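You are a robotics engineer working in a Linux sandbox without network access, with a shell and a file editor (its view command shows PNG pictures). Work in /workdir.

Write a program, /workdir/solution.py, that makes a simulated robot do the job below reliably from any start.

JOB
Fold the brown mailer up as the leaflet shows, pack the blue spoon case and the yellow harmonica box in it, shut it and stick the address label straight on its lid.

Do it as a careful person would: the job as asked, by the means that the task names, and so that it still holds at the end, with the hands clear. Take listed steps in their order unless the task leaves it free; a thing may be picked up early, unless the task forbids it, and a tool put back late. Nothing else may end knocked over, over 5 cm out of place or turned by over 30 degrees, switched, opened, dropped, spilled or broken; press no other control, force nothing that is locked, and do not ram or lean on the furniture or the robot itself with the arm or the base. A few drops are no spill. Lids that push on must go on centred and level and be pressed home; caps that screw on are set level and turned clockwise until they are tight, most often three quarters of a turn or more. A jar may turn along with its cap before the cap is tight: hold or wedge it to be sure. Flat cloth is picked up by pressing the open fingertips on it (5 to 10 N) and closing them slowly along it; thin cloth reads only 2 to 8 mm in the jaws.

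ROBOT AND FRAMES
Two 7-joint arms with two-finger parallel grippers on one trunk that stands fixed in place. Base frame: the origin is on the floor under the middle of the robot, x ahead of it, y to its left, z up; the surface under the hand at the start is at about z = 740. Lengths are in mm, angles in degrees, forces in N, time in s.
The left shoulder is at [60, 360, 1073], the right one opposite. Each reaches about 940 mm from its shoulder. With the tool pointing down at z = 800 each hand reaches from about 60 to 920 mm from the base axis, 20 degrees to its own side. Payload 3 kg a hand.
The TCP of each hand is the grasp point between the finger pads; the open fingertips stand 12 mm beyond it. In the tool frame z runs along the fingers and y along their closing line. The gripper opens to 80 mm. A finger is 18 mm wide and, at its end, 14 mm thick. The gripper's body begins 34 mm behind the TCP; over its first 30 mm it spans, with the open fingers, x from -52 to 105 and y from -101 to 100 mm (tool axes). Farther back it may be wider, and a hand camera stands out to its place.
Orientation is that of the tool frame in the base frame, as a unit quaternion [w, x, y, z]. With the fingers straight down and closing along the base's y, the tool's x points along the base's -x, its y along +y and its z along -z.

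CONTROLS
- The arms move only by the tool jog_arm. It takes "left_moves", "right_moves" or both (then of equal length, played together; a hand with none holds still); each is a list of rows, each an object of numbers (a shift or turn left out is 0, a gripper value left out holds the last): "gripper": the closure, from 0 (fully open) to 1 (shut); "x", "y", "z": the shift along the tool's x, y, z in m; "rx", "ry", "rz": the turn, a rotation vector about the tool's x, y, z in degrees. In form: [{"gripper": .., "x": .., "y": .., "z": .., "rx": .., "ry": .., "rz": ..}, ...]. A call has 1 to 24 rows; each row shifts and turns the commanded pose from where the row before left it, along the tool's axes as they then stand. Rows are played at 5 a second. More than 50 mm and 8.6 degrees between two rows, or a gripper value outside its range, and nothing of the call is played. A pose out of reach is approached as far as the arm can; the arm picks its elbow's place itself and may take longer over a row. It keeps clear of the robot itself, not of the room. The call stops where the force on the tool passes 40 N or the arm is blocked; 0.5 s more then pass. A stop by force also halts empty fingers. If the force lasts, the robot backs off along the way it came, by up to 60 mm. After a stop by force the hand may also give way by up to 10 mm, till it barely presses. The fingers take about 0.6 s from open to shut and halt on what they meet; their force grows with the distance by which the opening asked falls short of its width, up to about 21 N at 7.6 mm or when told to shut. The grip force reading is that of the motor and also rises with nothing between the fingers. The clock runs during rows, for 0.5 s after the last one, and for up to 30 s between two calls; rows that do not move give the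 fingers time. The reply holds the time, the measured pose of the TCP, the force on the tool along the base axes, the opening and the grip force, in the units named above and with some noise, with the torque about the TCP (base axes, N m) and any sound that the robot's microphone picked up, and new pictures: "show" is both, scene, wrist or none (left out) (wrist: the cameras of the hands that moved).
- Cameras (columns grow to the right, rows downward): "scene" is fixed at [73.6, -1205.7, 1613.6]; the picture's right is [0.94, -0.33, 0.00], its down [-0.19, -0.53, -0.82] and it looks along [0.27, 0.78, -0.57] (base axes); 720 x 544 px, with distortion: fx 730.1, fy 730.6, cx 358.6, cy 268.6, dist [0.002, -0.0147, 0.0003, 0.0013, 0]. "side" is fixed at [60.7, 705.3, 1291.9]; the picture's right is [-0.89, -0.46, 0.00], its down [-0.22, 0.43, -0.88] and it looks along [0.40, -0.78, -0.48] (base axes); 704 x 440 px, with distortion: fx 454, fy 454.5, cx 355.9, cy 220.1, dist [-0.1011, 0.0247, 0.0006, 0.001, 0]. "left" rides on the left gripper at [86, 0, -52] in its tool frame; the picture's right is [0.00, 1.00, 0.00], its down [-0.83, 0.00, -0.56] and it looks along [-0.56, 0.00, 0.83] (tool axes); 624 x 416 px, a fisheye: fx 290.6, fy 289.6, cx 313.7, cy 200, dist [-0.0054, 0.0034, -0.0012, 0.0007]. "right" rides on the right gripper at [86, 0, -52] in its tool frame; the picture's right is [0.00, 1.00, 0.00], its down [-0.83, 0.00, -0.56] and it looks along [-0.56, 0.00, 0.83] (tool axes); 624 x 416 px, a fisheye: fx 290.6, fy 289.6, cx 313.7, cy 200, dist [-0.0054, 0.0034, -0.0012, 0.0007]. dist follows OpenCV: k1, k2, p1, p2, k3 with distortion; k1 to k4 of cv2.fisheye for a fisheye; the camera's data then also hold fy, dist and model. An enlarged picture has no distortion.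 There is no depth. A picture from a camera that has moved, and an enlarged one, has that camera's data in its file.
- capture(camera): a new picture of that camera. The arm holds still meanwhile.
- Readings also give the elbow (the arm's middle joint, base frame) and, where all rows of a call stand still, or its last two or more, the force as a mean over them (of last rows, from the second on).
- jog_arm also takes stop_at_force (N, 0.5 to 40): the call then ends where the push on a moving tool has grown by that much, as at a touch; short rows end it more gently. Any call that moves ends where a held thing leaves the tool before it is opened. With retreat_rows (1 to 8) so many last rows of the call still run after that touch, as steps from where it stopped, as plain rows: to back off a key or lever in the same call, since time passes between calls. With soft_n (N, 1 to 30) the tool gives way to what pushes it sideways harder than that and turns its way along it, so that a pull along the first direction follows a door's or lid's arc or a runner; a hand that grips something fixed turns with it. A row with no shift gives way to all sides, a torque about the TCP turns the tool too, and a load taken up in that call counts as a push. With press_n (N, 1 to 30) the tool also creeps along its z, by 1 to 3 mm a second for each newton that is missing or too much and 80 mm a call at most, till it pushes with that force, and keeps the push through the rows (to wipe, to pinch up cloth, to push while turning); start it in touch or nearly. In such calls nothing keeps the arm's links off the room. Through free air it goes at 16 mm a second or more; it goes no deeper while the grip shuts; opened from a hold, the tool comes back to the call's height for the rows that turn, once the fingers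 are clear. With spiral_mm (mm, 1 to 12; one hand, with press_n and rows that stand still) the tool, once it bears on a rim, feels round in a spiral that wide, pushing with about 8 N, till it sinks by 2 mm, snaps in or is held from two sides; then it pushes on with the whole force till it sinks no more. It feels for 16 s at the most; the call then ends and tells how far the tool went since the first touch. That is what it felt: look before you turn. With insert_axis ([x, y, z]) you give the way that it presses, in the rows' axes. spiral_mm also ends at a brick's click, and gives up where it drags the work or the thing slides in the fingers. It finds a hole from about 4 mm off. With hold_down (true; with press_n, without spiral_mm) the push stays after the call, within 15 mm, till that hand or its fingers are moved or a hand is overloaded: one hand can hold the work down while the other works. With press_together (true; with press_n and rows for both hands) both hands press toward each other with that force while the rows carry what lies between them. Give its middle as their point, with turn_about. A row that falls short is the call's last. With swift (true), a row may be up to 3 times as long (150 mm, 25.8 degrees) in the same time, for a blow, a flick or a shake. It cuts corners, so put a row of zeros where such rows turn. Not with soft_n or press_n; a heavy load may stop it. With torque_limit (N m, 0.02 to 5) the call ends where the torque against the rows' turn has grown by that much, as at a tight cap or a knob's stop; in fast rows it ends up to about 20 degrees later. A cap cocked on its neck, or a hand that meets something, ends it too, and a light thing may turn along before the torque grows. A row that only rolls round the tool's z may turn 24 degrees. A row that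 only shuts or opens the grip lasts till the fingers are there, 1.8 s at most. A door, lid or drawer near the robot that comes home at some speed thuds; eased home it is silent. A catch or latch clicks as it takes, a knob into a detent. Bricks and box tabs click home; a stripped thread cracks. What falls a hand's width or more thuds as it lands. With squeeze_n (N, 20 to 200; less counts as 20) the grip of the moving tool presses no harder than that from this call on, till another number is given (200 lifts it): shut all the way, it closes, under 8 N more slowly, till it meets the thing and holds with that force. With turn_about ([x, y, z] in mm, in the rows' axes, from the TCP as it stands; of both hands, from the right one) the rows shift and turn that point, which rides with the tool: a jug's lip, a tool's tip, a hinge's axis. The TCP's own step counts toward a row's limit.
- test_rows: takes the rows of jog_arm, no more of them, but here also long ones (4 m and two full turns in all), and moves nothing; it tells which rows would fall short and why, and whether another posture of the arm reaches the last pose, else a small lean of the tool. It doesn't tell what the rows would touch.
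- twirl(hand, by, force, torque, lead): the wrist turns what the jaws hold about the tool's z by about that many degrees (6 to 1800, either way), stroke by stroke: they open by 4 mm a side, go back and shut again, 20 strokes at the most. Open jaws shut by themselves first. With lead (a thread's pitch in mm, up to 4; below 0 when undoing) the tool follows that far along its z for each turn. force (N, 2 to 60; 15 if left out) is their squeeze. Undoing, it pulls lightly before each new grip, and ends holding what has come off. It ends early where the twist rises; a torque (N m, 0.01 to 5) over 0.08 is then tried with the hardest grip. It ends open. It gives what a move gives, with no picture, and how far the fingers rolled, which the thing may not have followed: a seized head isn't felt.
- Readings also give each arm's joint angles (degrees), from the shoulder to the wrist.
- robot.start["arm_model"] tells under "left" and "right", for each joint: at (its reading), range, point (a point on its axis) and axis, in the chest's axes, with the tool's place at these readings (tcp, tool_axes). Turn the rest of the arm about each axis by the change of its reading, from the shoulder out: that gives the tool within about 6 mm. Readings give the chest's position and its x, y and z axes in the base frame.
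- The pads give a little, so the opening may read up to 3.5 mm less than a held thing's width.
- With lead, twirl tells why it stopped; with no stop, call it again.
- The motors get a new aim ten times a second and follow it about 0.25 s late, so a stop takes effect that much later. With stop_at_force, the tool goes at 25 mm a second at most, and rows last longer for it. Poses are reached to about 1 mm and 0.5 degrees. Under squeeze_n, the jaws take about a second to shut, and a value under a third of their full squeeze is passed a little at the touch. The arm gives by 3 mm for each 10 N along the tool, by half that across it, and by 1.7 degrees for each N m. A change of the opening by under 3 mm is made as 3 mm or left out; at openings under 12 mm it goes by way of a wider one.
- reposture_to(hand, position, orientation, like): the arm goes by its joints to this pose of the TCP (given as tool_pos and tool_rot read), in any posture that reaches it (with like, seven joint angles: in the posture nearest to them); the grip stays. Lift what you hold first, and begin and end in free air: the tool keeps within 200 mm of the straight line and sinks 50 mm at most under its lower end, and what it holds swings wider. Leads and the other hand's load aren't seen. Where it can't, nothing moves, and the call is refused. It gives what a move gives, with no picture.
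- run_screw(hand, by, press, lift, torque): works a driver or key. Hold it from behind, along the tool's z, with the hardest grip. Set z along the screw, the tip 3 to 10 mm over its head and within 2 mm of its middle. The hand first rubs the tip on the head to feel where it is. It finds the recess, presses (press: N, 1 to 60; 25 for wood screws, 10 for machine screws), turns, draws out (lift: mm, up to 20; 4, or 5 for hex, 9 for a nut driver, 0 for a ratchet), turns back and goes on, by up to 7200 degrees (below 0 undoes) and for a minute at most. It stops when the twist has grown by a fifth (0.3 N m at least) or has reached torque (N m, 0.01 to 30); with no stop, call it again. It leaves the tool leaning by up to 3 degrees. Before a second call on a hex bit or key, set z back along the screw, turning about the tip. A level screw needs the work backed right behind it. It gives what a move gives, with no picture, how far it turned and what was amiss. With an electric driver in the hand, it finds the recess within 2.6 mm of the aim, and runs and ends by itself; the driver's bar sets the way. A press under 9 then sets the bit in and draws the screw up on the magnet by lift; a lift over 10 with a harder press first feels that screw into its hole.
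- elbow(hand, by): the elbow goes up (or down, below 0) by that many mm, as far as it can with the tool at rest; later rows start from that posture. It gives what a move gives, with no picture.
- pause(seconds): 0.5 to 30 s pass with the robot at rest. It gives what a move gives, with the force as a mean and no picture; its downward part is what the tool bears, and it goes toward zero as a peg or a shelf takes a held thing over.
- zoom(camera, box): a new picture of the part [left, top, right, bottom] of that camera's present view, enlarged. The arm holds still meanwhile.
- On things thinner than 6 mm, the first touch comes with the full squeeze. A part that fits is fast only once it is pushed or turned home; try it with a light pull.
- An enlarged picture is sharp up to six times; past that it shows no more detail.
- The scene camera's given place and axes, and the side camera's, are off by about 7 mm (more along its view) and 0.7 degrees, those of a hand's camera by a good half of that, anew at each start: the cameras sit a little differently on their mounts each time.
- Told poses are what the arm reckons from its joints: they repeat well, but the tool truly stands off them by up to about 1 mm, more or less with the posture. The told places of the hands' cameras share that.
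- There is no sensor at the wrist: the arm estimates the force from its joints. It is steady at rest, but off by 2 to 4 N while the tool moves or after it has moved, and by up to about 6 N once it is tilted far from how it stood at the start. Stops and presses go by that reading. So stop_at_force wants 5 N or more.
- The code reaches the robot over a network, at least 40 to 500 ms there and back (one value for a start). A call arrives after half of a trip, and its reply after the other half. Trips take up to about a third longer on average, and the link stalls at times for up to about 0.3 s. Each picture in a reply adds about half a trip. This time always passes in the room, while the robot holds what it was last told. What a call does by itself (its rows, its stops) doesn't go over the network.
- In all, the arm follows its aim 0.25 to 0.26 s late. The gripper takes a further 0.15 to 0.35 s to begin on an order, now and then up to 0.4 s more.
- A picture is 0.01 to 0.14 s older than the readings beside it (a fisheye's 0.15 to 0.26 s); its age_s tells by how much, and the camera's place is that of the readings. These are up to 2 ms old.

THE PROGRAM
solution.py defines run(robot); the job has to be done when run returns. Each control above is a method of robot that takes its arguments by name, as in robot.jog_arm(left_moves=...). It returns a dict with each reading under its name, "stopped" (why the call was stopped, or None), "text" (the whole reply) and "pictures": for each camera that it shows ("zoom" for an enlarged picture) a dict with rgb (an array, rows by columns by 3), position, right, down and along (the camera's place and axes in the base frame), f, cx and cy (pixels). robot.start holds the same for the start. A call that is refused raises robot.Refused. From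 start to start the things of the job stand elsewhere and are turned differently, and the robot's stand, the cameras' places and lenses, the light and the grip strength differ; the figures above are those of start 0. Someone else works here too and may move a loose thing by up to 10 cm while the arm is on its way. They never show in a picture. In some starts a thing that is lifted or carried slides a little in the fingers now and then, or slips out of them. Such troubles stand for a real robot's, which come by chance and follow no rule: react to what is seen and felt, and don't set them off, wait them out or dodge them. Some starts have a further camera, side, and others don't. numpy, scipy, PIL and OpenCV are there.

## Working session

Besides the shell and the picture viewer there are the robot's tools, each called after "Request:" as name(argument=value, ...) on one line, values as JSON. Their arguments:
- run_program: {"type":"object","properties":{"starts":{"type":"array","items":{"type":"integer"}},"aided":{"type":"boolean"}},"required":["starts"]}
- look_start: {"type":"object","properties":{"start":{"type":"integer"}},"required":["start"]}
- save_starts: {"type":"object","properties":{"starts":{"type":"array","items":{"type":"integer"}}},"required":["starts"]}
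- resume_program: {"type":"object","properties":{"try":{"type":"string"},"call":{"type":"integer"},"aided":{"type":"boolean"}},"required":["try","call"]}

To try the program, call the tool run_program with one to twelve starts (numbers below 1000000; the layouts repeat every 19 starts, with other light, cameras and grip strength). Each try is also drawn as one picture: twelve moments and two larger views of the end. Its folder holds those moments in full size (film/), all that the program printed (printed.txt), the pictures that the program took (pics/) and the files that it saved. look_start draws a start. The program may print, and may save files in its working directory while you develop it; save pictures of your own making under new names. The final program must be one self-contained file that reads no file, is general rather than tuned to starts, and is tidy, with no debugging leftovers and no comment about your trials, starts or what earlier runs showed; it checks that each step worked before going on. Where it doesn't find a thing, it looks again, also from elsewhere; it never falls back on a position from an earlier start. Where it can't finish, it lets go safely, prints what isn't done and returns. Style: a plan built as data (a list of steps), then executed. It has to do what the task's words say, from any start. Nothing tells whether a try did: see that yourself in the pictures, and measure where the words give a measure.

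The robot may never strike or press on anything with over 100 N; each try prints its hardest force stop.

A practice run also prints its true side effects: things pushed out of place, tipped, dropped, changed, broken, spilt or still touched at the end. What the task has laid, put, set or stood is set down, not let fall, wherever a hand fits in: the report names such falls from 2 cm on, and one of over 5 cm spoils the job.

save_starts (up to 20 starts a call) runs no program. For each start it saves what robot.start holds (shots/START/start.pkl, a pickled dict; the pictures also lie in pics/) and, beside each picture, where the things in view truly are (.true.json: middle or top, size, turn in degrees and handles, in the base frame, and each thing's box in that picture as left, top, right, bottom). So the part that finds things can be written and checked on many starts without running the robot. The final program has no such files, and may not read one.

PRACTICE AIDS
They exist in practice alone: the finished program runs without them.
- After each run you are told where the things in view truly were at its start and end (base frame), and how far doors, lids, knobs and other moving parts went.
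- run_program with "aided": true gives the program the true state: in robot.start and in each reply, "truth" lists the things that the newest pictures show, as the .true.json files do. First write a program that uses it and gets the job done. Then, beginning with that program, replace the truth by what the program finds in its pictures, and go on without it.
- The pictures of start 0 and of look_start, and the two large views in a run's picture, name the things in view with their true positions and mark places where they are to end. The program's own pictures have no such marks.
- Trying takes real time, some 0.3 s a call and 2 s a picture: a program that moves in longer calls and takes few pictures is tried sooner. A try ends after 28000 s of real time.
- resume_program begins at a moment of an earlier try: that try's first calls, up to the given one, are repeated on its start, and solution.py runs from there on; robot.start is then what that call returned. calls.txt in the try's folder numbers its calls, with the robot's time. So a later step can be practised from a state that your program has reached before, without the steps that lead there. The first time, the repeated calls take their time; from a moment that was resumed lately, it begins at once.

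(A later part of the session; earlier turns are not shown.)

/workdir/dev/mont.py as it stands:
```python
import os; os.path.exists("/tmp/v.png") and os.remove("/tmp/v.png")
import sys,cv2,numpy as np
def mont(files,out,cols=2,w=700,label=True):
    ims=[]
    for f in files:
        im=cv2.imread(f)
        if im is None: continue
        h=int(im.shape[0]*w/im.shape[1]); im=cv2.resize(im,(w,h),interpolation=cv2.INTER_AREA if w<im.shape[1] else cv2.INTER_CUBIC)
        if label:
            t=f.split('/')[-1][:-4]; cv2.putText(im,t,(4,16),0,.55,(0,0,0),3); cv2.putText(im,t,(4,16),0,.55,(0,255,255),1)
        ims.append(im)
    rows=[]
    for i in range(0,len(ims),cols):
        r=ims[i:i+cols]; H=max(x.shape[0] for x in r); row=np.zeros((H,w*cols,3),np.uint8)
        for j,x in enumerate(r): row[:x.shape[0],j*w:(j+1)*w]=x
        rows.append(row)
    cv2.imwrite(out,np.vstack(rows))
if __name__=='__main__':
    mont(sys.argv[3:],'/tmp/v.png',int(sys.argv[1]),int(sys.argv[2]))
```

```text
truly, parts that move: brown mailer right back ear turns from 90 (shut) to 0 (open) degrees: 0 at the start, 0 to 155.3 on the way, 89.6 at the end; brown mailer right lid wing turns from 90 (shut) to 0 (open) degrees: 0 at the start, -1.5 to 161.7 on the way, 93 at the end; brown mailer left inner wall turns from 90 (shut) to 0 (open) degrees: 0 at the start, 0 to 107.1 on the way, 90.7 at the end; brown mailer back wall turns from 90 (shut) to 0 (open) degrees: -0 at the start, -0 to 106.9 on the way, 90.6 at the end; brown mailer lid turns from 90 (shut) to 0 (open) degrees: 0 at the start, -110.5 to 91.5 on the way, 91.5 at the end; brown mailer right outer wall turns from 90 (shut) to 0 (open) degrees: 0 at the start, 0 to 90.4 on the way, 89.5 at the end; brown mailer right wall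 top turns from 90 (shut) to 0 (open) degrees: 0 at the start, 0 to 99.5 on the way, 88.6 at the end; brown mailer right inner wall turns from 90 (shut) to 0 (open) degrees: 0 at the start, 0 to 109.5 on the way, 90.7 at the end
raise the front wall: the front wall does not stand
The mailer is folded, packed, shut and labelled.

start 118: the program ran to its end; ended at 935 s after 444 calls; force stops 0; side effects: none; picture: runs/118_start118/film.png
truly, at the start (base frame, mm): brown mailer middle [523.0, -222.0, 741.0], turned -7.0 degrees; blue spoon case middle [560.0, 266.0, 756.0], turned 102.0 degrees; brown mailer inside top [524.0, -218.0, 743.0], turned -7.0 degrees; yellow harmonica box middle [473.0, 253.0, 757.0], turned 95.0 degrees; address label middle [430.0, -492.0, 815.0], turned -96.0 degrees; brown mailer left front ear middle [384.0, -298.0, 741.0], turned to -0.0 degrees (shut 90.0, open 0.0); brown mailer front wall middle [512.0, -315.0, 741.0], turned to 0.0 degrees (shut 90.0, open 0.0); label feeder middle [465.0, -496.0, 777.0], turned -96.0 degrees; brown mailer left outer wall middle [391.0, -206.0, 741.0], turned to 0.0 degrees (shut 90.0, open 0.0); brown mailer left lid wing middle [433.0, -23.0, 741.0], turned to 0.0 degrees (shut 90.0, open 0.0); brown mailer left wall top middle [359.0, -202.0, 741.0], turned to 0.0 degrees (shut 90.0, open 0.0); brown mailer left inner wall middle [326.0, -198.0, 741.0], turned to 0.0 degrees (shut 90.0, open 0.0); brown mailer tuck flap middle [556.0, 50.0, 741.0], turned to -0.0 degrees (shut 90.0, open 0.0); brown mailer lid middle [546.0, -38.0, 741.0], turned to 0.0 degrees (shut 90.0, open 0.0); brown mailer left back ear middle [407.0, -115.0, 741.0], turned to 0.0 degrees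 (shut 90.0, open 0.0); brown mailer right front ear middle [640.0, -329.0, 741.0], turned to -0.0 degrees (shut 90.0, open 0.0)
truly, at the end (base frame, mm): brown mailer middle [464.0, -17.0, 741.0], turned -90.0 degrees; blue spoon case middle [506.0, -16.0, 754.0], turned 90.0 degrees; brown mailer inside top [468.0, -17.0, 743.0], turned -90.0 degrees; yellow harmonica box middle [445.0, -17.0, 755.0], turned 90.0 degrees; address label middle [463.0, -35.0, 800.0], turned -89.0 degrees; brown mailer right wall top middle [465.0, -117.0, 801.0], turned to 86.2 degrees (shut 90.0, open 0.0); brown mailer left wall top middle [464.0, 84.0, 801.0], turned to 88.2 degrees (shut 90.0, open 0.0); brown mailer right lid wing middle [465.0, -108.0, 776.0], turned to 90.6 degrees (shut 90.0, open 0.0); brown mailer left lid wing middle [464.0, 75.0, 776.0], turned to 91.5 degrees (shut 90.0, open 0.0); brown mailer right outer wall middle [465.0, -120.0, 771.0], turned to 89.5 degrees (shut 90.0, open 0.0); brown mailer left outer wall middle [464.0, 87.0, 771.0], turned to 89.5 degrees (shut 90.0, open 0.0); brown mailer right inner wall middle [465.0, -113.0, 772.0], turned to 93.1 degrees (shut 90.0, open 0.0); brown mailer left inner wall middle [464.0, 80.0, 772.0], turned to 91.1 degrees (shut 90.0, open 0.0); brown mailer right back ear middle [500.0, -117.0, 769.0], turned to 89.6 degrees (shut 90.0, open 0.0); brown mailer left back ear middle [499.0, 84.0, 769.0], turned to 89.6 degrees (shut 90.0, open 0.0); brown mailer right front ear middle [429.0, -117.0, 770.0], turned to 89.6 degrees (shut 90.0, open 0.0)
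truly, parts that move: brown mailer left front ear turns from 90 (shut) to 0 (open) degrees: -0 at the start, -45.5 to 154.8 on the way, 89.6 at the end; brown mailer front wall turns from 90 (shut) to 0 (open) degrees: 0 at the start, 0 to 151.2 on the way, 89.8 at the end; brown mailer left outer wall turns from 90 (shut) to 0 (open) degrees: 0 at the start, 0 to 90.4 on the way, 89.5 at the end; brown mailer left lid wing turns from 90 (shut) to 0 (open) degrees: 0 at the start, -1.5 to 159.1 on the way, 91.5 at the end; brown mailer left wall top turns from 90 (shut) to 0 (open) degrees: 0 at the start, 0 to 99.3 on the way, 88.2 at the end; brown mailer left inner wall turns from 90 (shut) to 0 (open) degrees: 0 at the start, 0 to 109.4 on the way, 91.1 at the end; brown mailer tuck flap turns from 90 (shut) to 0 (open) degrees: -0 at the start, -0 to 113.1 on the way, 88 at the end; brown mailer lid turns from 90 (shut) to 0 (open) degrees: 0 at the start, -109.7 to 91.5 on the way, 91.5 at the end
The mailer is folded, packed, shut and labelled.

start 119: the program ran to its end; ended at 845 s after 440 calls; force stops 0; side effects: none; picture: runs/118_start119/film.png
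truly, at the start (base frame, mm): brown mailer middle [354.0, -90.0, 741.0], turned -118.0 degrees; blue spoon case middle [344.0, 321.0, 756.0], turned -156.0 degrees; brown mailer inside top [357.0, -92.0, 743.0], turned -118.0 degrees; yellow harmonica box middle [376.0, 239.0, 757.0], turned -163.0 degrees; address label middle [327.0, -431.0, 815.0], turned -115.0 degrees; brown mailer right lid wing middle [465.0, -279.0, 741.0], turned to 0.0 degrees (shut 90.0, open 0.0); brown mailer tuck flap middle [595.0, -220.0, 741.0], turned to -0.0 degrees (shut 90.0, open 0.0); brown mailer lid middle [517.0, -178.0, 741.0], turned to 0.0 degrees (shut 90.0, open 0.0); brown mailer right back ear middle [374.0, -247.0, 741.0], turned to 0.0 degrees (shut 90.0, open 0.0); brown mailer back wall middle [436.0, -135.0, 741.0], turned to -0.0 degrees (shut 90.0, open 0.0); brown mailer left lid wing middle [573.0, -79.0, 741.0], turned to 0.0 degrees (shut 90.0, open 0.0); label feeder middle [359.0, -447.0, 777.0], turned -115.0 degrees; brown mailer right outer wall middle [291.0, -207.0, 741.0], turned to 0.0 degrees (shut 90.0, open 0.0); brown mailer left inner wall middle [448.0, 84.0, 741.0], turned to 0.0 degrees (shut 90.0, open 0.0); brown mailer right wall top middle [275.0, -236.0, 741.0], turned to 0.0 degrees (shut 90.0, open 0.0); brown mailer left back ear middle [496.0, -21.0, 741.0], turned to 0.0 degrees (shut 90.0, open 0.0)
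truly, at the end (base frame, mm): brown mailer middle [461.0, 1.0, 741.0], turned -90.0 degrees; blue spoon case middle [502.0, 4.0, 754.0], turned 90.0 degrees; brown mailer inside top [465.0, 1.0, 743.0], turned -90.0 degrees; yellow harmonica box middle [442.0, -1.0, 755.0], turned 91.0 degrees; address label middle [459.0, -21.0, 800.0], turned -91.0 degrees; brown mailer right wall top middle [461.0, -99.0, 801.0], turned to 88.0 degrees (shut 90.0, open 0.0); brown mailer left wall top middle [462.0, 102.0, 801.0], turned to 87.9 degrees (shut 90.0, open 0.0); brown mailer right lid wing middle [461.0, -90.0, 776.0], turned to 92.2 degrees (shut 90.0, open 0.0); brown mailer left lid wing middle [462.0, 93.0, 776.0], turned to 91.1 degrees (shut 90.0, open 0.0); brown mailer right outer wall middle [461.0, -102.0, 771.0], turned to 89.5 degrees (shut 90.0, open 0.0); brown mailer left outer wall middle [462.0, 105.0, 771.0], turned to 89.5 degrees (shut 90.0, open 0.0); brown mailer right inner wall middle [461.0, -95.0, 772.0], turned to 91.3 degrees (shut 90.0, open 0.0); brown mailer left inner wall middle [462.0, 98.0, 772.0], turned to 91.4 degrees (shut 90.0, open 0.0); brown mailer right back ear middle [496.0, -99.0, 769.0], turned to 89.6 degrees (shut 90.0, open 0.0); brown mailer left back ear middle [497.0, 101.0, 769.0], turned to 89.6 degrees (shut 90.0, open 0.0); brown mailer right front ear middle [425.0, -99.0, 770.0], turned to 89.6 degrees (shut 90.0, open 0.0)
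truly, parts that move: brown mailer right lid wing turns from 90 (shut) to 0 (open) degrees: 0 at the start, -1.5 to 161.2 on the way, 92.2 at the end; brown mailer tuck flap turns from 90 (shut) to 0 (open) degrees: -0 at the start, -0 to 113.3 on the way, 88 at the end; brown mailer lid turns from 90 (shut) to 0 (open) degrees: 0 at the start, -110.4 to 91.5 on the way, 91.5 at the end; brown mailer right back ear turns from 90 (shut) to 0 (open) degrees: 0 at the start, 0 to 156.7 on the way, 89.6 at the end; brown mailer back wall turns from 90 (shut) to 0 (open) degrees: -0 at the start, -0 to 106.9 on the way, 90.6 at the end; brown mailer left lid wing turns from 90 (shut) to 0 (open) degrees: 0 at the start, -1.3 to 159 on the way, 91.1 at the end; brown mailer right outer wall turns from 90 (shut) to 0 (open) degrees: 0 at the start, 0 to 90.4 on the way, 89.5 at the end; brown mailer left inner wall turns from 90 (shut) to 0 (open) degrees: 0 at the start, -0.1 to 109.3 on the way, 91.4 at the end
The mailer is folded, packed, shut and labelled.

start 122: the program ran to its end; ended at 917 s after 439 calls; force stops 0; side effects: none; picture: runs/118_start122/film.png
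truly, at the start (base frame, mm): brown mailer middle [449.0, -86.0, 741.0], turned -109.0 degrees; blue spoon case middle [463.0, 241.0, 756.0], turned 94.0 degrees; brown mailer inside top [453.0, -87.0, 743.0], turned -109.0 degrees; yellow harmonica box middle [375.0, 239.0, 757.0], turned 87.0 degrees; address label middle [442.0, -494.0, 815.0], turned -74.0 degrees; brown mailer right back ear middle [494.0, -237.0, 741.0], turned to 0.0 degrees (shut 90.0, open 0.0); brown mailer right inner wall middle [384.0, -273.0, 741.0], turned to 0.0 degrees (shut 90.0, open 0.0); brown mailer right wall top middle [394.0, -242.0, 741.0], turned to 0.0 degrees (shut 90.0, open 0.0); brown mailer right outer wall middle [405.0, -211.0, 741.0], turned to 0.0 degrees (shut 90.0, open 0.0); brown mailer right lid wing middle [588.0, -255.0, 741.0], turned to 0.0 degrees (shut 90.0, open 0.0); label feeder middle [476.0, -484.0, 777.0], turned -74.0 degrees; brown mailer back wall middle [537.0, -116.0, 741.0], turned to -0.0 degrees (shut 90.0, open 0.0); brown mailer right front ear middle [320.0, -177.0, 741.0], turned to -0.0 degrees (shut 90.0, open 0.0); brown mailer left inner wall middle [514.0, 102.0, 741.0], turned to 0.0 degrees (shut 90.0, open 0.0); brown mailer left back ear middle [578.0, 6.0, 741.0], turned to 0.0 degrees (shut 90.0, open 0.0); brown mailer lid middle [624.0, -146.0, 741.0], turned to 0.0 degrees (shut 90.0, open 0.0)
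truly, at the end (base frame, mm): brown mailer middle [463.0, -33.0, 741.0], turned -89.0 degrees; blue spoon case middle [504.0, -32.0, 754.0], turned 91.0 degrees; brown mailer inside top [467.0, -33.0, 743.0], turned -89.0 degrees; yellow harmonica box middle [445.0, -37.0, 755.0], turned 92.0 degrees; address label middle [461.0, -50.0, 800.0], turned -90.0 degrees; brown mailer right wall top middle [464.0, -133.0, 801.0], turned to 87.5 degrees (shut 90.0, open 0.0); brown mailer left wall top middle [462.0, 67.0, 801.0], turned to 81.6 degrees (shut 90.0, open 0.0); brown mailer right lid wing middle [464.0, -124.0, 776.0], turned to 92.2 degrees (shut 90.0, open 0.0); brown mailer left lid wing middle [463.0, 58.0, 776.0], turned to 92.0 degrees (shut 90.0, open 0.0); brown mailer right outer wall middle [464.0, -136.0, 771.0], turned to 89.5 degrees (shut 90.0, open 0.0); brown mailer left outer wall middle [462.0, 71.0, 771.0], turned to 89.6 degrees (shut 90.0, open 0.0); brown mailer right inner wall middle [464.0, -129.0, 772.0], turned to 91.8 degrees (shut 90.0, open 0.0); brown mailer left inner wall middle [462.0, 64.0, 772.0], turned to 97.6 degrees (shut 90.0, open 0.0); brown mailer right back ear middle [499.0, -133.0, 769.0], turned to 89.6 degrees (shut 90.0, open 0.0); brown mailer left back ear middle [497.0, 68.0, 769.0], turned to 89.6 degrees (shut 90.0, open 0.0); brown mailer right front ear middle [429.0, -133.0, 770.0], turned to 89.6 degrees (shut 90.0, open 0.0)
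truly, parts that move: brown mailer right back ear turns from 90 (shut) to 0 (open) degrees: 0 at the start, 0 to 155.4 on the way, 89.6 at the end; brown mailer right inner wall turns from 90 (shut) to 0 (open) degrees: 0 at the start, 0 to 108.5 on the way, 91.8 at the end; brown mailer right wall top turns from 90 (shut) to 0 (open) degrees: 0 at the start, 0 to 99 on the way, 87.5 at the end; brown mailer right outer wall turns from 90 (shut) to 0 (open) degrees: 0 at the start, 0 to 90.4 on the way, 89.5 at the end; brown mailer right lid wing turns from 90 (shut) to 0 (open) degrees: 0 at the start, -1.5 to 160.4 on the way, 92.2 at the end; brown mailer back wall turns from 90 (shut) to 0 (open) degrees: -0 at the start, -0 to 107.3 on the way, 90.6 at the end; brown mailer right front ear turns from 90 (shut) to 0 (open) degrees: -0 at the start, -44.2 to 154.2 on the way, 89.6 at the end; brown mailer left inner wall turns from 90 (shut) to 0 (open) degrees: 0 at the start, 0 to 109.2 on the way, 97.6 at the end
The mailer is folded, packed, shut and labelled.

start 123: the program ran to its end; ended at 850 s after 445 calls; force stops 0; side effects: none; picture: runs/118_start123/film.png
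truly, at the start (base frame, mm): brown mailer middle [426.0, -93.0, 741.0], turned -113.0 degrees; blue spoon case middle [438.0, 250.0, 756.0], turned 121.0 degrees; brown mailer inside top [430.0, -95.0, 743.0], turned -113.0 degrees; yellow harmonica box middle [360.0, 209.0, 757.0], turned 114.0 degrees; address label middle [398.0, -475.0, 815.0], turned -59.0 degrees; label feeder middle [429.0, -456.0, 777.0], turned -59.0 degrees; brown mailer left inner wall middle [504.0, 89.0, 741.0], turned to 0.0 degrees (shut 90.0, open 0.0); brown mailer left wall top middle [491.0, 59.0, 741.0], turned to 0.0 degrees (shut 90.0, open 0.0); brown mailer right lid wing middle [554.0, -271.0, 741.0], turned to 0.0 degrees (shut 90.0, open 0.0); sold tray middle [399.0, 230.0, 745.0], turned 118.0 degrees; brown mailer left outer wall middle [478.0, 29.0, 741.0], turned to 0.0 degrees (shut 90.0, open 0.0); brown mailer right back ear middle [461.0, -248.0, 741.0], turned to 0.0 degrees (shut 90.0, open 0.0); brown mailer left back ear middle [561.0, -11.0, 741.0], turned to 0.0 degrees (shut 90.0, open 0.0); brown mailer left front ear middle [391.0, 61.0, 741.0], turned to -0.0 degrees (shut 90.0, open 0.0); brown mailer tuck flap middle [678.0, -200.0, 741.0], turned to -0.0 degrees (shut 90.0, open 0.0); brown mailer lid middle [597.0, -166.0, 741.0], turned to 0.0 degrees (shut 90.0, open 0.0)
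truly, at the end (base frame, mm): brown mailer middle [466.0, -51.0, 741.0], turned -89.0 degrees; blue spoon case middle [507.0, -51.0, 754.0], turned 91.0 degrees; brown mailer inside top [470.0, -51.0, 743.0], turned -89.0 degrees; yellow harmonica box middle [447.0, -52.0, 755.0], turned 91.0 degrees; address label middle [464.0, -68.0, 800.0], turned -90.0 degrees; brown mailer right wall top middle [467.0, -151.0, 801.0], turned to 87.6 degrees (shut 90.0, open 0.0); brown mailer left wall top middle [465.0, 50.0, 801.0], turned to 87.8 degrees (shut 90.0, open 0.0); brown mailer right lid wing middle [467.0, -143.0, 776.0], turned to 90.4 degrees (shut 90.0, open 0.0); brown mailer left lid wing middle [465.0, 41.0, 776.0], turned to 91.7 degrees (shut 90.0, open 0.0); brown mailer right outer wall middle [467.0, -154.0, 771.0], turned to 89.5 degrees (shut 90.0, open 0.0); brown mailer left outer wall middle [465.0, 53.0, 771.0], turned to 89.5 degrees (shut 90.0, open 0.0); brown mailer right inner wall middle [467.0, -147.0, 772.0], turned to 91.7 degrees (shut 90.0, open 0.0); brown mailer left inner wall middle [465.0, 46.0, 772.0], turned to 91.5 degrees (shut 90.0, open 0.0); brown mailer left back ear middle [500.0, 50.0, 769.0], turned to 89.6 degrees (shut 90.0, open 0.0); brown mailer right back ear middle [502.0, -150.0, 769.0], turned to 89.6 degrees (shut 90.0, open 0.0); brown mailer right front ear middle [431.0, -151.0, 770.0], turned to 89.6 degrees (shut 90.0, open 0.0)
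truly, parts that move: brown mailer left inner wall turns from 90 (shut) to 0 (open) degrees: 0 at the start, 0 to 108.3 on the way, 91.5 at the end; brown mailer left wall top turns from 90 (shut) to 0 (open) degrees: 0 at the start, 0 to 99.5 on the way, 87.8 at the end; brown mailer right lid wing turns from 90 (shut) to 0 (open) degrees: 0 at the start, -1.5 to 158.6 on the way, 90.4 at the end; brown mailer left outer wall turns from 90 (shut) to 0 (open) degrees: 0 at the start, 0 to 90.4 on the way, 89.5 at the end; brown mailer right back ear turns from 90 (shut) to 0 (open) degrees: 0 at the start, 0 to 154.1 on the way, 89.6 at the end; brown mailer left back ear turns from 90 (shut) to 0 (open) degrees: 0 at the start, 0 to 155.1 on the way, 89.6 at the end; brown mailer left front ear turns from 90 (shut) to 0 (open) degrees: -0 at the start, -57.4 to 154.4 on the way, 89.6 at the end; brown mailer tuck flap turns from 90 (shut) to 0 (open) degrees: -0 at the start, -0 to 113.4 on the way, 88 at the end
The mailer is folded, packed, shut and labelled.

start 139: the program ran to its end; ended at 807 s after 460 calls; force stops 0; side effects: none; picture: runs/118_start139/film.png
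truly, at the start (base frame, mm): brown mailer middle [393.0, -62.0, 741.0], turned -80.0 degrees; blue spoon case middle [615.0, 371.0, 756.0], turned 49.0 degrees; brown mailer inside top [397.0, -61.0, 743.0], turned -80.0 degrees; yellow harmonica box middle [552.0, 433.0, 757.0], turned 42.0 degrees; address label middle [463.0, -417.0, 815.0], turned -91.0 degrees; brown mailer right lid wing middle [596.0, -143.0, 741.0], turned to 0.0 degrees (shut 90.0, open 0.0); brown mailer right back ear middle [505.0, -173.0, 741.0], turned to 0.0 degrees (shut 90.0, open 0.0); brown mailer lid middle [576.0, -31.0, 741.0], turned to 0.0 degrees (shut 90.0, open 0.0); brown mailer back wall middle [485.0, -46.0, 741.0], turned to -0.0 degrees (shut 90.0, open 0.0); brown mailer tuck flap middle [663.0, -17.0, 741.0], turned to -0.0 degrees (shut 90.0, open 0.0); brown mailer right outer wall middle [415.0, -193.0, 741.0], turned to 0.0 degrees (shut 90.0, open 0.0); brown mailer right wall top middle [420.0, -225.0, 741.0], turned to 0.0 degrees (shut 90.0, open 0.0); sold tray middle [584.0, 402.0, 745.0], turned 46.0 degrees; brown mailer right inner wall middle [426.0, -257.0, 741.0], turned to 0.0 degrees (shut 90.0, open 0.0); brown mailer left inner wall middle [360.0, 134.0, 741.0], turned to 0.0 degrees (shut 90.0, open 0.0); brown mailer left back ear middle [463.0, 80.0, 741.0], turned to 0.0 degrees (shut 90.0, open 0.0)
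truly, at the end (base frame, mm): brown mailer middle [477.0, 9.0, 741.0], turned -94.0 degrees; blue spoon case middle [518.0, 11.0, 754.0], turned 86.0 degrees; brown mailer inside top [481.0, 9.0, 743.0], turned -94.0 degrees; yellow harmonica box middle [461.0, 13.0, 755.0], turned 86.0 degrees; address label middle [473.0, -10.0, 800.0], turned -94.0 degrees; brown mailer left wall top middle [485.0, 109.0, 801.0], turned to 88.6 degrees (shut 90.0, open 0.0); brown mailer right wall top middle [469.0, -91.0, 801.0], turned to 87.1 degrees (shut 90.0, open 0.0); brown mailer left lid wing middle [484.0, 100.0, 776.0], turned to 91.7 degrees (shut 90.0, open 0.0); brown mailer right lid wing middle [470.0, -82.0, 776.0], turned to 90.4 degrees (shut 90.0, open 0.0); brown mailer left outer wall middle [485.0, 113.0, 771.0], turned to 89.5 degrees (shut 90.0, open 0.0); brown mailer left inner wall middle [485.0, 105.0, 772.0], turned to 90.7 degrees (shut 90.0, open 0.0); brown mailer right outer wall middle [469.0, -94.0, 771.0], turned to 89.5 degrees (shut 90.0, open 0.0); brown mailer right back ear middle [504.0, -93.0, 769.0], turned to 89.6 degrees (shut 90.0, open 0.0); brown mailer right inner wall middle [470.0, -87.0, 772.0], turned to 92.2 degrees (shut 90.0, open 0.0); brown mailer left back ear middle [520.0, 106.0, 769.0], turned to 89.6 degrees (shut 90.0, open 0.0); brown mailer left front ear middle [449.0, 112.0, 770.0], turned to 89.6 degrees (shut 90.0, open 0.0)
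truly, parts that move: brown mailer right lid wing turns from 90 (shut) to 0 (open) degrees: 0 at the start, -1.5 to 159 on the way, 90.4 at the end; brown mailer right back ear turns from 90 (shut) to 0 (open) degrees: 0 at the start, 0 to 156.2 on the way, 89.6 at the end; brown mailer lid turns from 90 (shut) to 0 (open) degrees: 0 at the start, -111.1 to 91.5 on the way, 91.5 at the end; brown mailer back wall turns from 90 (shut) to 0 (open) degrees: -0 at the start, -0 to 107.1 on the way, 90.6 at the end; brown mailer tuck flap turns from 90 (shut) to 0 (open) degrees: -0 at the start, -0 to 113.2 on the way, 88 at the end; brown mailer right outer wall turns from 90 (shut) to 0 (open) degrees: 0 at the start, 0 to 90.4 on the way, 89.5 at the end; brown mailer right wall top turns from 90 (shut) to 0 (open) degrees: 0 at the start, 0 to 99.3 on the way, 87.1 at the end; brown mailer right inner wall turns from 90 (shut) to 0 (open) degrees: 0 at the start, 0 to 111.3 on the way, 92.2 at the end
push it to the back: the spoon case does not lie at the back
The mailer is folded, packed, shut and labelled.

start 140: the program ran to its end; ended at 886 s after 440 calls; force stops 0; side effects: none; picture: runs/118_start140/film.png
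truly, at the start (base frame, mm): brown mailer middle [401.0, -54.0, 741.0], turned -136.0 degrees; blue spoon case middle [413.0, 251.0, 756.0], turned 121.0 degrees; brown mailer inside top [404.0, -56.0, 743.0], turned -136.0 degrees; yellow harmonica box middle [335.0, 210.0, 757.0], turned 114.0 degrees; address label middle [450.0, -449.0, 815.0], turned -122.0 degrees; brown mailer left inner wall middle [543.0, 84.0, 741.0], turned to 0.0 degrees (shut 90.0, open 0.0); label feeder middle [480.0, -468.0, 777.0], turned -122.0 degrees; brown mailer tuck flap middle [591.0, -250.0, 741.0], turned to -0.0 degrees (shut 90.0, open 0.0); brown mailer left wall top middle [520.0, 62.0, 741.0], turned to 0.0 degrees (shut 90.0, open 0.0); brown mailer right lid wing middle [449.0, -267.0, 741.0], turned to 0.0 degrees (shut 90.0, open 0.0); brown mailer left front ear middle [429.0, 102.0, 741.0], turned to -0.0 degrees (shut 90.0, open 0.0); sold tray middle [374.0, 231.0, 745.0], turned 118.0 degrees; brown mailer lid middle [530.0, -187.0, 741.0], turned to 0.0 degrees (shut 90.0, open 0.0); brown mailer left outer wall middle [496.0, 39.0, 741.0], turned to 0.0 degrees (shut 90.0, open 0.0); brown mailer left back ear middle [557.0, -30.0, 741.0], turned to 0.0 degrees (shut 90.0, open 0.0); brown mailer right back ear middle [373.0, -209.0, 741.0], turned to 0.0 degrees (shut 90.0, open 0.0)
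truly, at the end (base frame, mm): brown mailer middle [462.0, -48.0, 741.0], turned -87.0 degrees; blue spoon case middle [503.0, -44.0, 754.0], turned 93.0 degrees; brown mailer inside top [466.0, -48.0, 743.0], turned -87.0 degrees; yellow harmonica box middle [446.0, -49.0, 755.0], turned 94.0 degrees; address label middle [461.0, -66.0, 800.0], turned -86.0 degrees; brown mailer right wall top middle [468.0, -148.0, 801.0], turned to 89.4 degrees (shut 90.0, open 0.0); brown mailer left wall top middle [457.0, 52.0, 801.0], turned to 89.0 degrees (shut 90.0, open 0.0); brown mailer right lid wing middle [467.0, -139.0, 776.0], turned to 91.7 degrees (shut 90.0, open 0.0); brown mailer left lid wing middle [458.0, 43.0, 776.0], turned to 91.5 degrees (shut 90.0, open 0.0); brown mailer right outer wall middle [468.0, -151.0, 771.0], turned to 89.5 degrees (shut 90.0, open 0.0); brown mailer left outer wall middle [457.0, 55.0, 771.0], turned to 89.5 degrees (shut 90.0, open 0.0); brown mailer right inner wall middle [467.0, -144.0, 772.0], turned to 89.9 degrees (shut 90.0, open 0.0); brown mailer left inner wall middle [457.0, 48.0, 772.0], turned to 90.3 degrees (shut 90.0, open 0.0); brown mailer left back ear middle [492.0, 54.0, 769.0], turned to 89.6 degrees (shut 90.0, open 0.0); brown mailer right back ear middle [503.0, -146.0, 769.0], turned to 89.6 degrees (shut 90.0, open 0.0); brown mailer right front ear middle [432.0, -150.0, 770.0], turned to 89.6 degrees (shut 90.0, open 0.0)
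truly, parts that move: brown mailer left inner wall turns from 90 (shut) to 0 (open) degrees: 0 at the start, 0 to 109.6 on the way, 90.3 at the end; brown mailer tuck flap turns from 90 (shut) to 0 (open) degrees: -0 at the start, -0 to 113.3 on the way, 88 at the end; brown mailer left wall top turns from 90 (shut) to 0 (open) degrees: 0 at the start, 0 to 99.4 on the way, 89 at the end; brown mailer right lid wing turns from 90 (shut) to 0 (open) degrees: 0 at the start, -1.5 to 159.8 on the way, 91.7 at the end; brown mailer left front ear turns from 90 (shut) to 0 (open) degrees: -0 at the start, -71 to 156.8 on the way, 89.6 at the end; brown mailer lid turns from 90 (shut) to 0 (open) degrees: 0 at the start, -110.3 to 91.5 on the way, 91.5 at the end; brown mailer left outer wall turns from 90 (shut) to 0 (open) degrees: 0 at the start, 0 to 90.4 on the way, 89.5 at the end; brown mailer left back ear turns from 90 (shut) to 0 (open) degrees: 0 at the start, 0 to 155.4 on the way, 89.6 at the end
The mailer is folded, packed, shut and labelled.

start 125: the program ran to its end; ended at 941 s after 440 calls; force stops 0; side effects: none; picture: runs/118_start125/film.png
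truly, at the start (base frame, mm): brown mailer middle [482.0, -138.0, 741.0], turned -60.0 degrees; blue spoon case middle [464.0, 211.0, 756.0], turned -36.0 degrees; brown mailer inside top [486.0, -136.0, 743.0], turned -60.0 degrees; yellow harmonica box middle [519.0, 280.0, 757.0], turned -43.0 degrees; address label middle [540.0, -571.0, 815.0], turned -71.0 degrees; brown mailer left lid wing middle [586.0, 54.0, 741.0], turned to 0.0 degrees (shut 90.0, open 0.0); brown mailer right inner wall middle [582.0, -309.0, 741.0], turned to 0.0 degrees (shut 90.0, open 0.0); brown mailer right wall top middle [566.0, -281.0, 741.0], turned to 0.0 degrees (shut 90.0, open 0.0); brown mailer left back ear middle [497.0, 19.0, 741.0], turned to 0.0 degrees (shut 90.0, open 0.0); brown mailer right outer wall middle [549.0, -253.0, 741.0], turned to 0.0 degrees (shut 90.0, open 0.0); brown mailer right front ear middle [468.0, -296.0, 741.0], turned to -0.0 degrees (shut 90.0, open 0.0); brown mailer tuck flap middle [718.0, 0.0, 741.0], turned to -0.0 degrees (shut 90.0, open 0.0); sold tray middle [491.0, 246.0, 745.0], turned -39.0 degrees; brown mailer lid middle [642.0, -45.0, 741.0], turned to 0.0 degrees (shut 90.0, open 0.0); label feeder middle [574.0, -560.0, 777.0], turned -71.0 degrees; brown mailer right back ear middle [627.0, -203.0, 741.0], turned to 0.0 degrees (shut 90.0, open 0.0)
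truly, at the end (base frame, mm): brown mailer middle [460.0, -59.0, 741.0], turned -90.0 degrees; blue spoon case middle [498.0, -62.0, 754.0], turned -90.0 degrees; brown mailer inside top [464.0, -59.0, 743.0], turned -90.0 degrees; yellow harmonica box middle [436.0, -61.0, 755.0], turned -92.0 degrees; address label middle [459.0, -78.0, 800.0], turned -89.0 degrees; brown mailer left wall top middle [460.0, 41.0, 801.0], turned to 88.2 degrees (shut 90.0, open 0.0); brown mailer right wall top middle [461.0, -159.0, 801.0], turned to 88.6 degrees (shut 90.0, open 0.0); brown mailer left lid wing middle [460.0, 33.0, 776.0], turned to 91.1 degrees (shut 90.0, open 0.0); brown mailer right lid wing middle [461.0, -150.0, 776.0], turned to 91.7 degrees (shut 90.0, open 0.0); brown mailer left outer wall middle [460.0, 45.0, 771.0], turned to 89.5 degrees (shut 90.0, open 0.0); brown mailer right outer wall middle [461.0, -162.0, 771.0], turned to 89.5 degrees (shut 90.0, open 0.0); brown mailer left inner wall middle [460.0, 38.0, 772.0], turned to 91.1 degrees (shut 90.0, open 0.0); brown mailer right inner wall middle [461.0, -155.0, 772.0], turned to 90.7 degrees (shut 90.0, open 0.0); brown mailer left back ear middle [495.0, 42.0, 769.0], turned to 89.6 degrees (shut 90.0, open 0.0); brown mailer right back ear middle [496.0, -159.0, 769.0], turned to 89.6 degrees (shut 90.0, open 0.0); brown mailer right front ear middle [425.0, -159.0, 770.0], turned to 89.6 degrees (shut 90.0, open 0.0)
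truly, parts that move: brown mailer left lid wing turns from 90 (shut) to 0 (open) degrees: 0 at the start, -1.5 to 159.4 on the way, 91.1 at the end; brown mailer right inner wall turns from 90 (shut) to 0 (open) degrees: 0 at the start, 0 to 111.1 on the way, 90.7 at the end; brown mailer right wall top turns from 90 (shut) to 0 (open) degrees: 0 at the start, 0 to 99.4 on the way, 88.6 at the end; brown mailer left back ear turns from 90 (shut) to 0 (open) degrees: 0 at the start, 0 to 156.4 on the way, 89.6 at the end; brown mailer right outer wall turns from 90 (shut) to 0 (open) degrees: 0 at the start, 0 to 90.4 on the way, 89.5 at the end; brown mailer right front ear turns from 90 (shut) to 0 (open) degrees: -0 at the start, -50.7 to 154.5 on the way, 89.6 at the end; brown mailer tuck flap turns from 90 (shut) to 0 (open) degrees: -0 at the start, -0.6 to 113.8 on the way, 88 at the end; brown mailer lid turns from 90 (shut) to 0 (open) degrees: 0 at the start, -110.5 to 91.5 on the way, 91.5 at the end
The mailer is folded, packed, shut and labelled.

start 132: the program ran to its end; ended at 843 s after 456 calls; force stops 1, the hardest at 40 N; side effects: none; picture: runs/118_start132/film.png
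truly, at the start (base frame, mm): brown mailer middle [486.0, -87.0, 741.0], turned -66.0 degrees; blue spoon case middle [509.0, 349.0, 756.0], turned -132.0 degrees; brown mailer inside top [490.0, -85.0, 743.0], turned -66.0 degrees; yellow harmonica box middle [572.0, 287.0, 757.0], turned -139.0 degrees; address label middle [558.0, -388.0, 815.0], turned -93.0 degrees; sold tray middle [540.0, 318.0, 745.0], turned -135.0 degrees; label feeder middle [593.0, -389.0, 777.0], turned -93.0 degrees; brown mailer right inner wall middle [568.0, -267.0, 741.0], turned to 0.0 degrees (shut 90.0, open 0.0); brown mailer right wall top middle [555.0, -238.0, 741.0], turned to 0.0 degrees (shut 90.0, open 0.0); brown mailer right outer wall middle [541.0, -208.0, 741.0], turned to 0.0 degrees (shut 90.0, open 0.0); brown mailer right back ear middle [623.0, -166.0, 741.0], turned to 0.0 degrees (shut 90.0, open 0.0); brown mailer left lid wing middle [609.0, 94.0, 741.0], turned to 0.0 degrees (shut 90.0, open 0.0); brown mailer right front ear middle [455.0, -242.0, 741.0], turned to -0.0 degrees (shut 90.0, open 0.0); brown mailer left back ear middle [517.0, 68.0, 741.0], turned to 0.0 degrees (shut 90.0, open 0.0); brown mailer right lid wing middle [703.0, -113.0, 741.0], turned to 0.0 degrees (shut 90.0, open 0.0); brown mailer left inner wall middle [404.0, 94.0, 741.0], turned to 0.0 degrees (shut 90.0, open 0.0)
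truly, at the end (base frame, mm): brown mailer middle [461.0, 3.0, 741.0], turned -89.0 degrees; blue spoon case middle [500.0, 1.0, 754.0], turned -89.0 degrees; brown mailer inside top [465.0, 3.0, 743.0], turned -89.0 degrees; yellow harmonica box middle [440.0, 1.0, 755.0], turned -88.0 degrees; address label middle [459.0, -18.0, 800.0], turned -89.0 degrees; brown mailer left wall top middle [459.0, 103.0, 801.0], turned to 88.6 degrees (shut 90.0, open 0.0); brown mailer right wall top middle [463.0, -98.0, 801.0], turned to 87.6 degrees (shut 90.0, open 0.0); brown mailer left lid wing middle [459.0, 94.0, 776.0], turned to 92.9 degrees (shut 90.0, open 0.0); brown mailer right lid wing middle [463.0, -89.0, 776.0], turned to 90.4 degrees (shut 90.0, open 0.0); brown mailer left outer wall middle [459.0, 106.0, 771.0], turned to 89.5 degrees (shut 90.0, open 0.0); brown mailer left inner wall middle [459.0, 99.0, 772.0], turned to 90.7 degrees (shut 90.0, open 0.0); brown mailer right outer wall middle [463.0, -101.0, 771.0], turned to 89.5 degrees (shut 90.0, open 0.0); brown mailer right inner wall middle [463.0, -94.0, 772.0], turned to 91.7 degrees (shut 90.0, open 0.0); brown mailer left back ear middle [494.0, 104.0, 769.0], turned to 89.6 degrees (shut 90.0, open 0.0); brown mailer right back ear middle [498.0, -97.0, 769.0], turned to 89.6 degrees (shut 90.0, open 0.0); brown mailer left front ear middle [423.0, 102.0, 770.0], turned to 89.6 degrees (shut 90.0, open 0.0)
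truly, parts that move: brown mailer right inner wall turns from 90 (shut) to 0 (open) degrees: 0 at the start, 0 to 109.6 on the way, 91.7 at the end; brown mailer right wall top turns from 90 (shut) to 0 (open) degrees: 0 at the start, 0 to 99.5 on the way, 87.6 at the end; brown mailer right outer wall turns from 90 (shut) to 0 (open) degrees: 0 at the start, 0 to 90.4 on the way, 89.5 at the end; brown mailer right back ear turns from 90 (shut) to 0 (open) degrees: 0 at the start, 0 to 154.9 on the way, 89.6 at the end; brown mailer left lid wing turns from 90 (shut) to 0 (open) degrees: 0 at the start, -1.5 to 162.5 on the way, 92.9 at the end; brown mailer right front ear turns from 90 (shut) to 0 (open) degrees: -0 at the start, -69 to 155.3 on the way, 89.6 at the end; brown mailer left back ear turns from 90 (shut) to 0 (open) degrees: 0 at the start, 0 to 156 on the way, 89.6 at the end; brown mailer right lid wing turns from 90 (shut) to 0 (open) degrees: 0 at the start, -1.5 to 159.1 on the way, 90.4 at the end
lay the blank square: stopped in row 9 (left hand): the force on the tool passed its limit at 40 N (the readings are from after the stop); the commanded pose is now the measured one
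The mailer is folded, packed, shut and labelled.

start 131: the program ran to its end; ended at 850 s after 439 calls; force stops 0; side effects: none; picture: runs/118_start131/film.png
truly, at the start (base frame, mm): brown mailer middle [382.0, 50.0, 741.0], turned -75.0 degrees; blue spoon case middle [376.0, 442.0, 756.0], turned -137.0 degrees; brown mailer inside top [386.0, 51.0, 743.0], turned -75.0 degrees; yellow harmonica box middle [433.0, 375.0, 757.0], turned -144.0 degrees; address label middle [376.0, -316.0, 815.0], turned -69.0 degrees; sold tray middle [404.0, 408.0, 745.0], turned -140.0 degrees; brown mailer left inner wall middle [330.0, 241.0, 741.0], turned to 0.0 degrees (shut 90.0, open 0.0); brown mailer left wall top middle [339.0, 210.0, 741.0], turned to 0.0 degrees (shut 90.0, open 0.0); brown mailer left back ear middle [438.0, 198.0, 741.0], turned to 0.0 degrees (shut 90.0, open 0.0); brown mailer left outer wall middle [347.0, 178.0, 741.0], turned to 0.0 degrees (shut 90.0, open 0.0); brown mailer left lid wing middle [533.0, 208.0, 741.0], turned to 0.0 degrees (shut 90.0, open 0.0); mailer leaflet middle [840.0, 41.0, 873.0], turned -97.0 degrees; brown mailer left front ear middle [260.0, 150.0, 741.0], turned to -0.0 degrees (shut 90.0, open 0.0); brown mailer right lid wing middle [592.0, -12.0, 741.0], turned to 0.0 degrees (shut 90.0, open 0.0); brown mailer back wall middle [473.0, 74.0, 741.0], turned to -0.0 degrees (shut 90.0, open 0.0); brown mailer right back ear middle [505.0, -51.0, 741.0], turned to 0.0 degrees (shut 90.0, open 0.0)
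truly, at the end (base frame, mm): brown mailer middle [464.0, 5.0, 741.0], turned -90.0 degrees; blue spoon case middle [503.0, 4.0, 754.0], turned -91.0 degrees; brown mailer inside top [468.0, 5.0, 743.0], turned -90.0 degrees; yellow harmonica box middle [446.0, 5.0, 755.0], turned -91.0 degrees; address label middle [460.0, -16.0, 800.0], turned -91.0 degrees; brown mailer left wall top middle [464.0, 105.0, 801.0], turned to 88.0 degrees (shut 90.0, open 0.0); brown mailer right wall top middle [463.0, -96.0, 801.0], turned to 88.1 degrees (shut 90.0, open 0.0); brown mailer left lid wing middle [464.0, 96.0, 776.0], turned to 92.8 degrees (shut 90.0, open 0.0); brown mailer right lid wing middle [463.0, -86.0, 776.0], turned to 92.2 degrees (shut 90.0, open 0.0); brown mailer left outer wall middle [464.0, 108.0, 771.0], turned to 89.5 degrees (shut 90.0, open 0.0); brown mailer right outer wall middle [463.0, -99.0, 771.0], turned to 89.5 degrees (shut 90.0, open 0.0); brown mailer left inner wall middle [464.0, 101.0, 772.0], turned to 91.3 degrees (shut 90.0, open 0.0); brown mailer right inner wall middle [463.0, -92.0, 772.0], turned to 91.2 degrees (shut 90.0, open 0.0); brown mailer left back ear middle [500.0, 104.0, 769.0], turned to 89.6 degrees (shut 90.0, open 0.0); brown mailer right back ear middle [498.0, -96.0, 769.0], turned to 89.6 degrees (shut 90.0, open 0.0); brown mailer left front ear middle [429.0, 105.0, 770.0], turned to 89.6 degrees (shut 90.0, open 0.0)
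truly, parts that move: brown mailer left inner wall turns from 90 (shut) to 0 (open) degrees: 0 at the start, 0 to 109.5 on the way, 91.3 at the end; brown mailer left wall top turns from 90 (shut) to 0 (open) degrees: 0 at the start, 0 to 99.4 on the way, 88 at the end; brown mailer left back ear turns from 90 (shut) to 0 (open) degrees: 0 at the start, 0 to 155.8 on the way, 89.6 at the end; brown mailer left outer wall turns from 90 (shut) to 0 (open) degrees: 0 at the start, 0 to 90.4 on the way, 89.5 at the end; brown mailer left lid wing turns from 90 (shut) to 0 (open) degrees: 0 at the start, -1.4 to 161.9 on the way, 92.8 at the end; brown mailer left front ear turns from 90 (shut) to 0 (open) degrees: -0 at the start, -70 to 156.8 on the way, 89.6 at the end; brown mailer right lid wing turns from 90 (shut) to 0 (open) degrees: 0 at the start, -1.5 to 161 on the way, 92.2 at the end; brown mailer back wall turns from 90 (shut) to 0 (open) degrees: -0 at the start, -0 to 107.6 on the way, 90.6 at the end
The mailer is folded, packed, shut and labelled.
```

```bash
cd /workdir; files=""; for s in 115 116 117 118 119 122 123 139 140 125 132 131; do f=$(ls runs/118_start$s/pics/*_right.png | tail -1); files="$files $f"; done; python3 dev/mont.py 3 520 $files; ls runs/118_start115; cat runs/118_start115/printed.txt | head; cp solution.py dev/final_118.py; cp -r v2 v2_118
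```

```text
calls.txt
film
film.png
pics
printed.txt
solution.py
push it to the back: the spoon case does not lie at the back
The mailer is folded, packed, shut and labelled.
```

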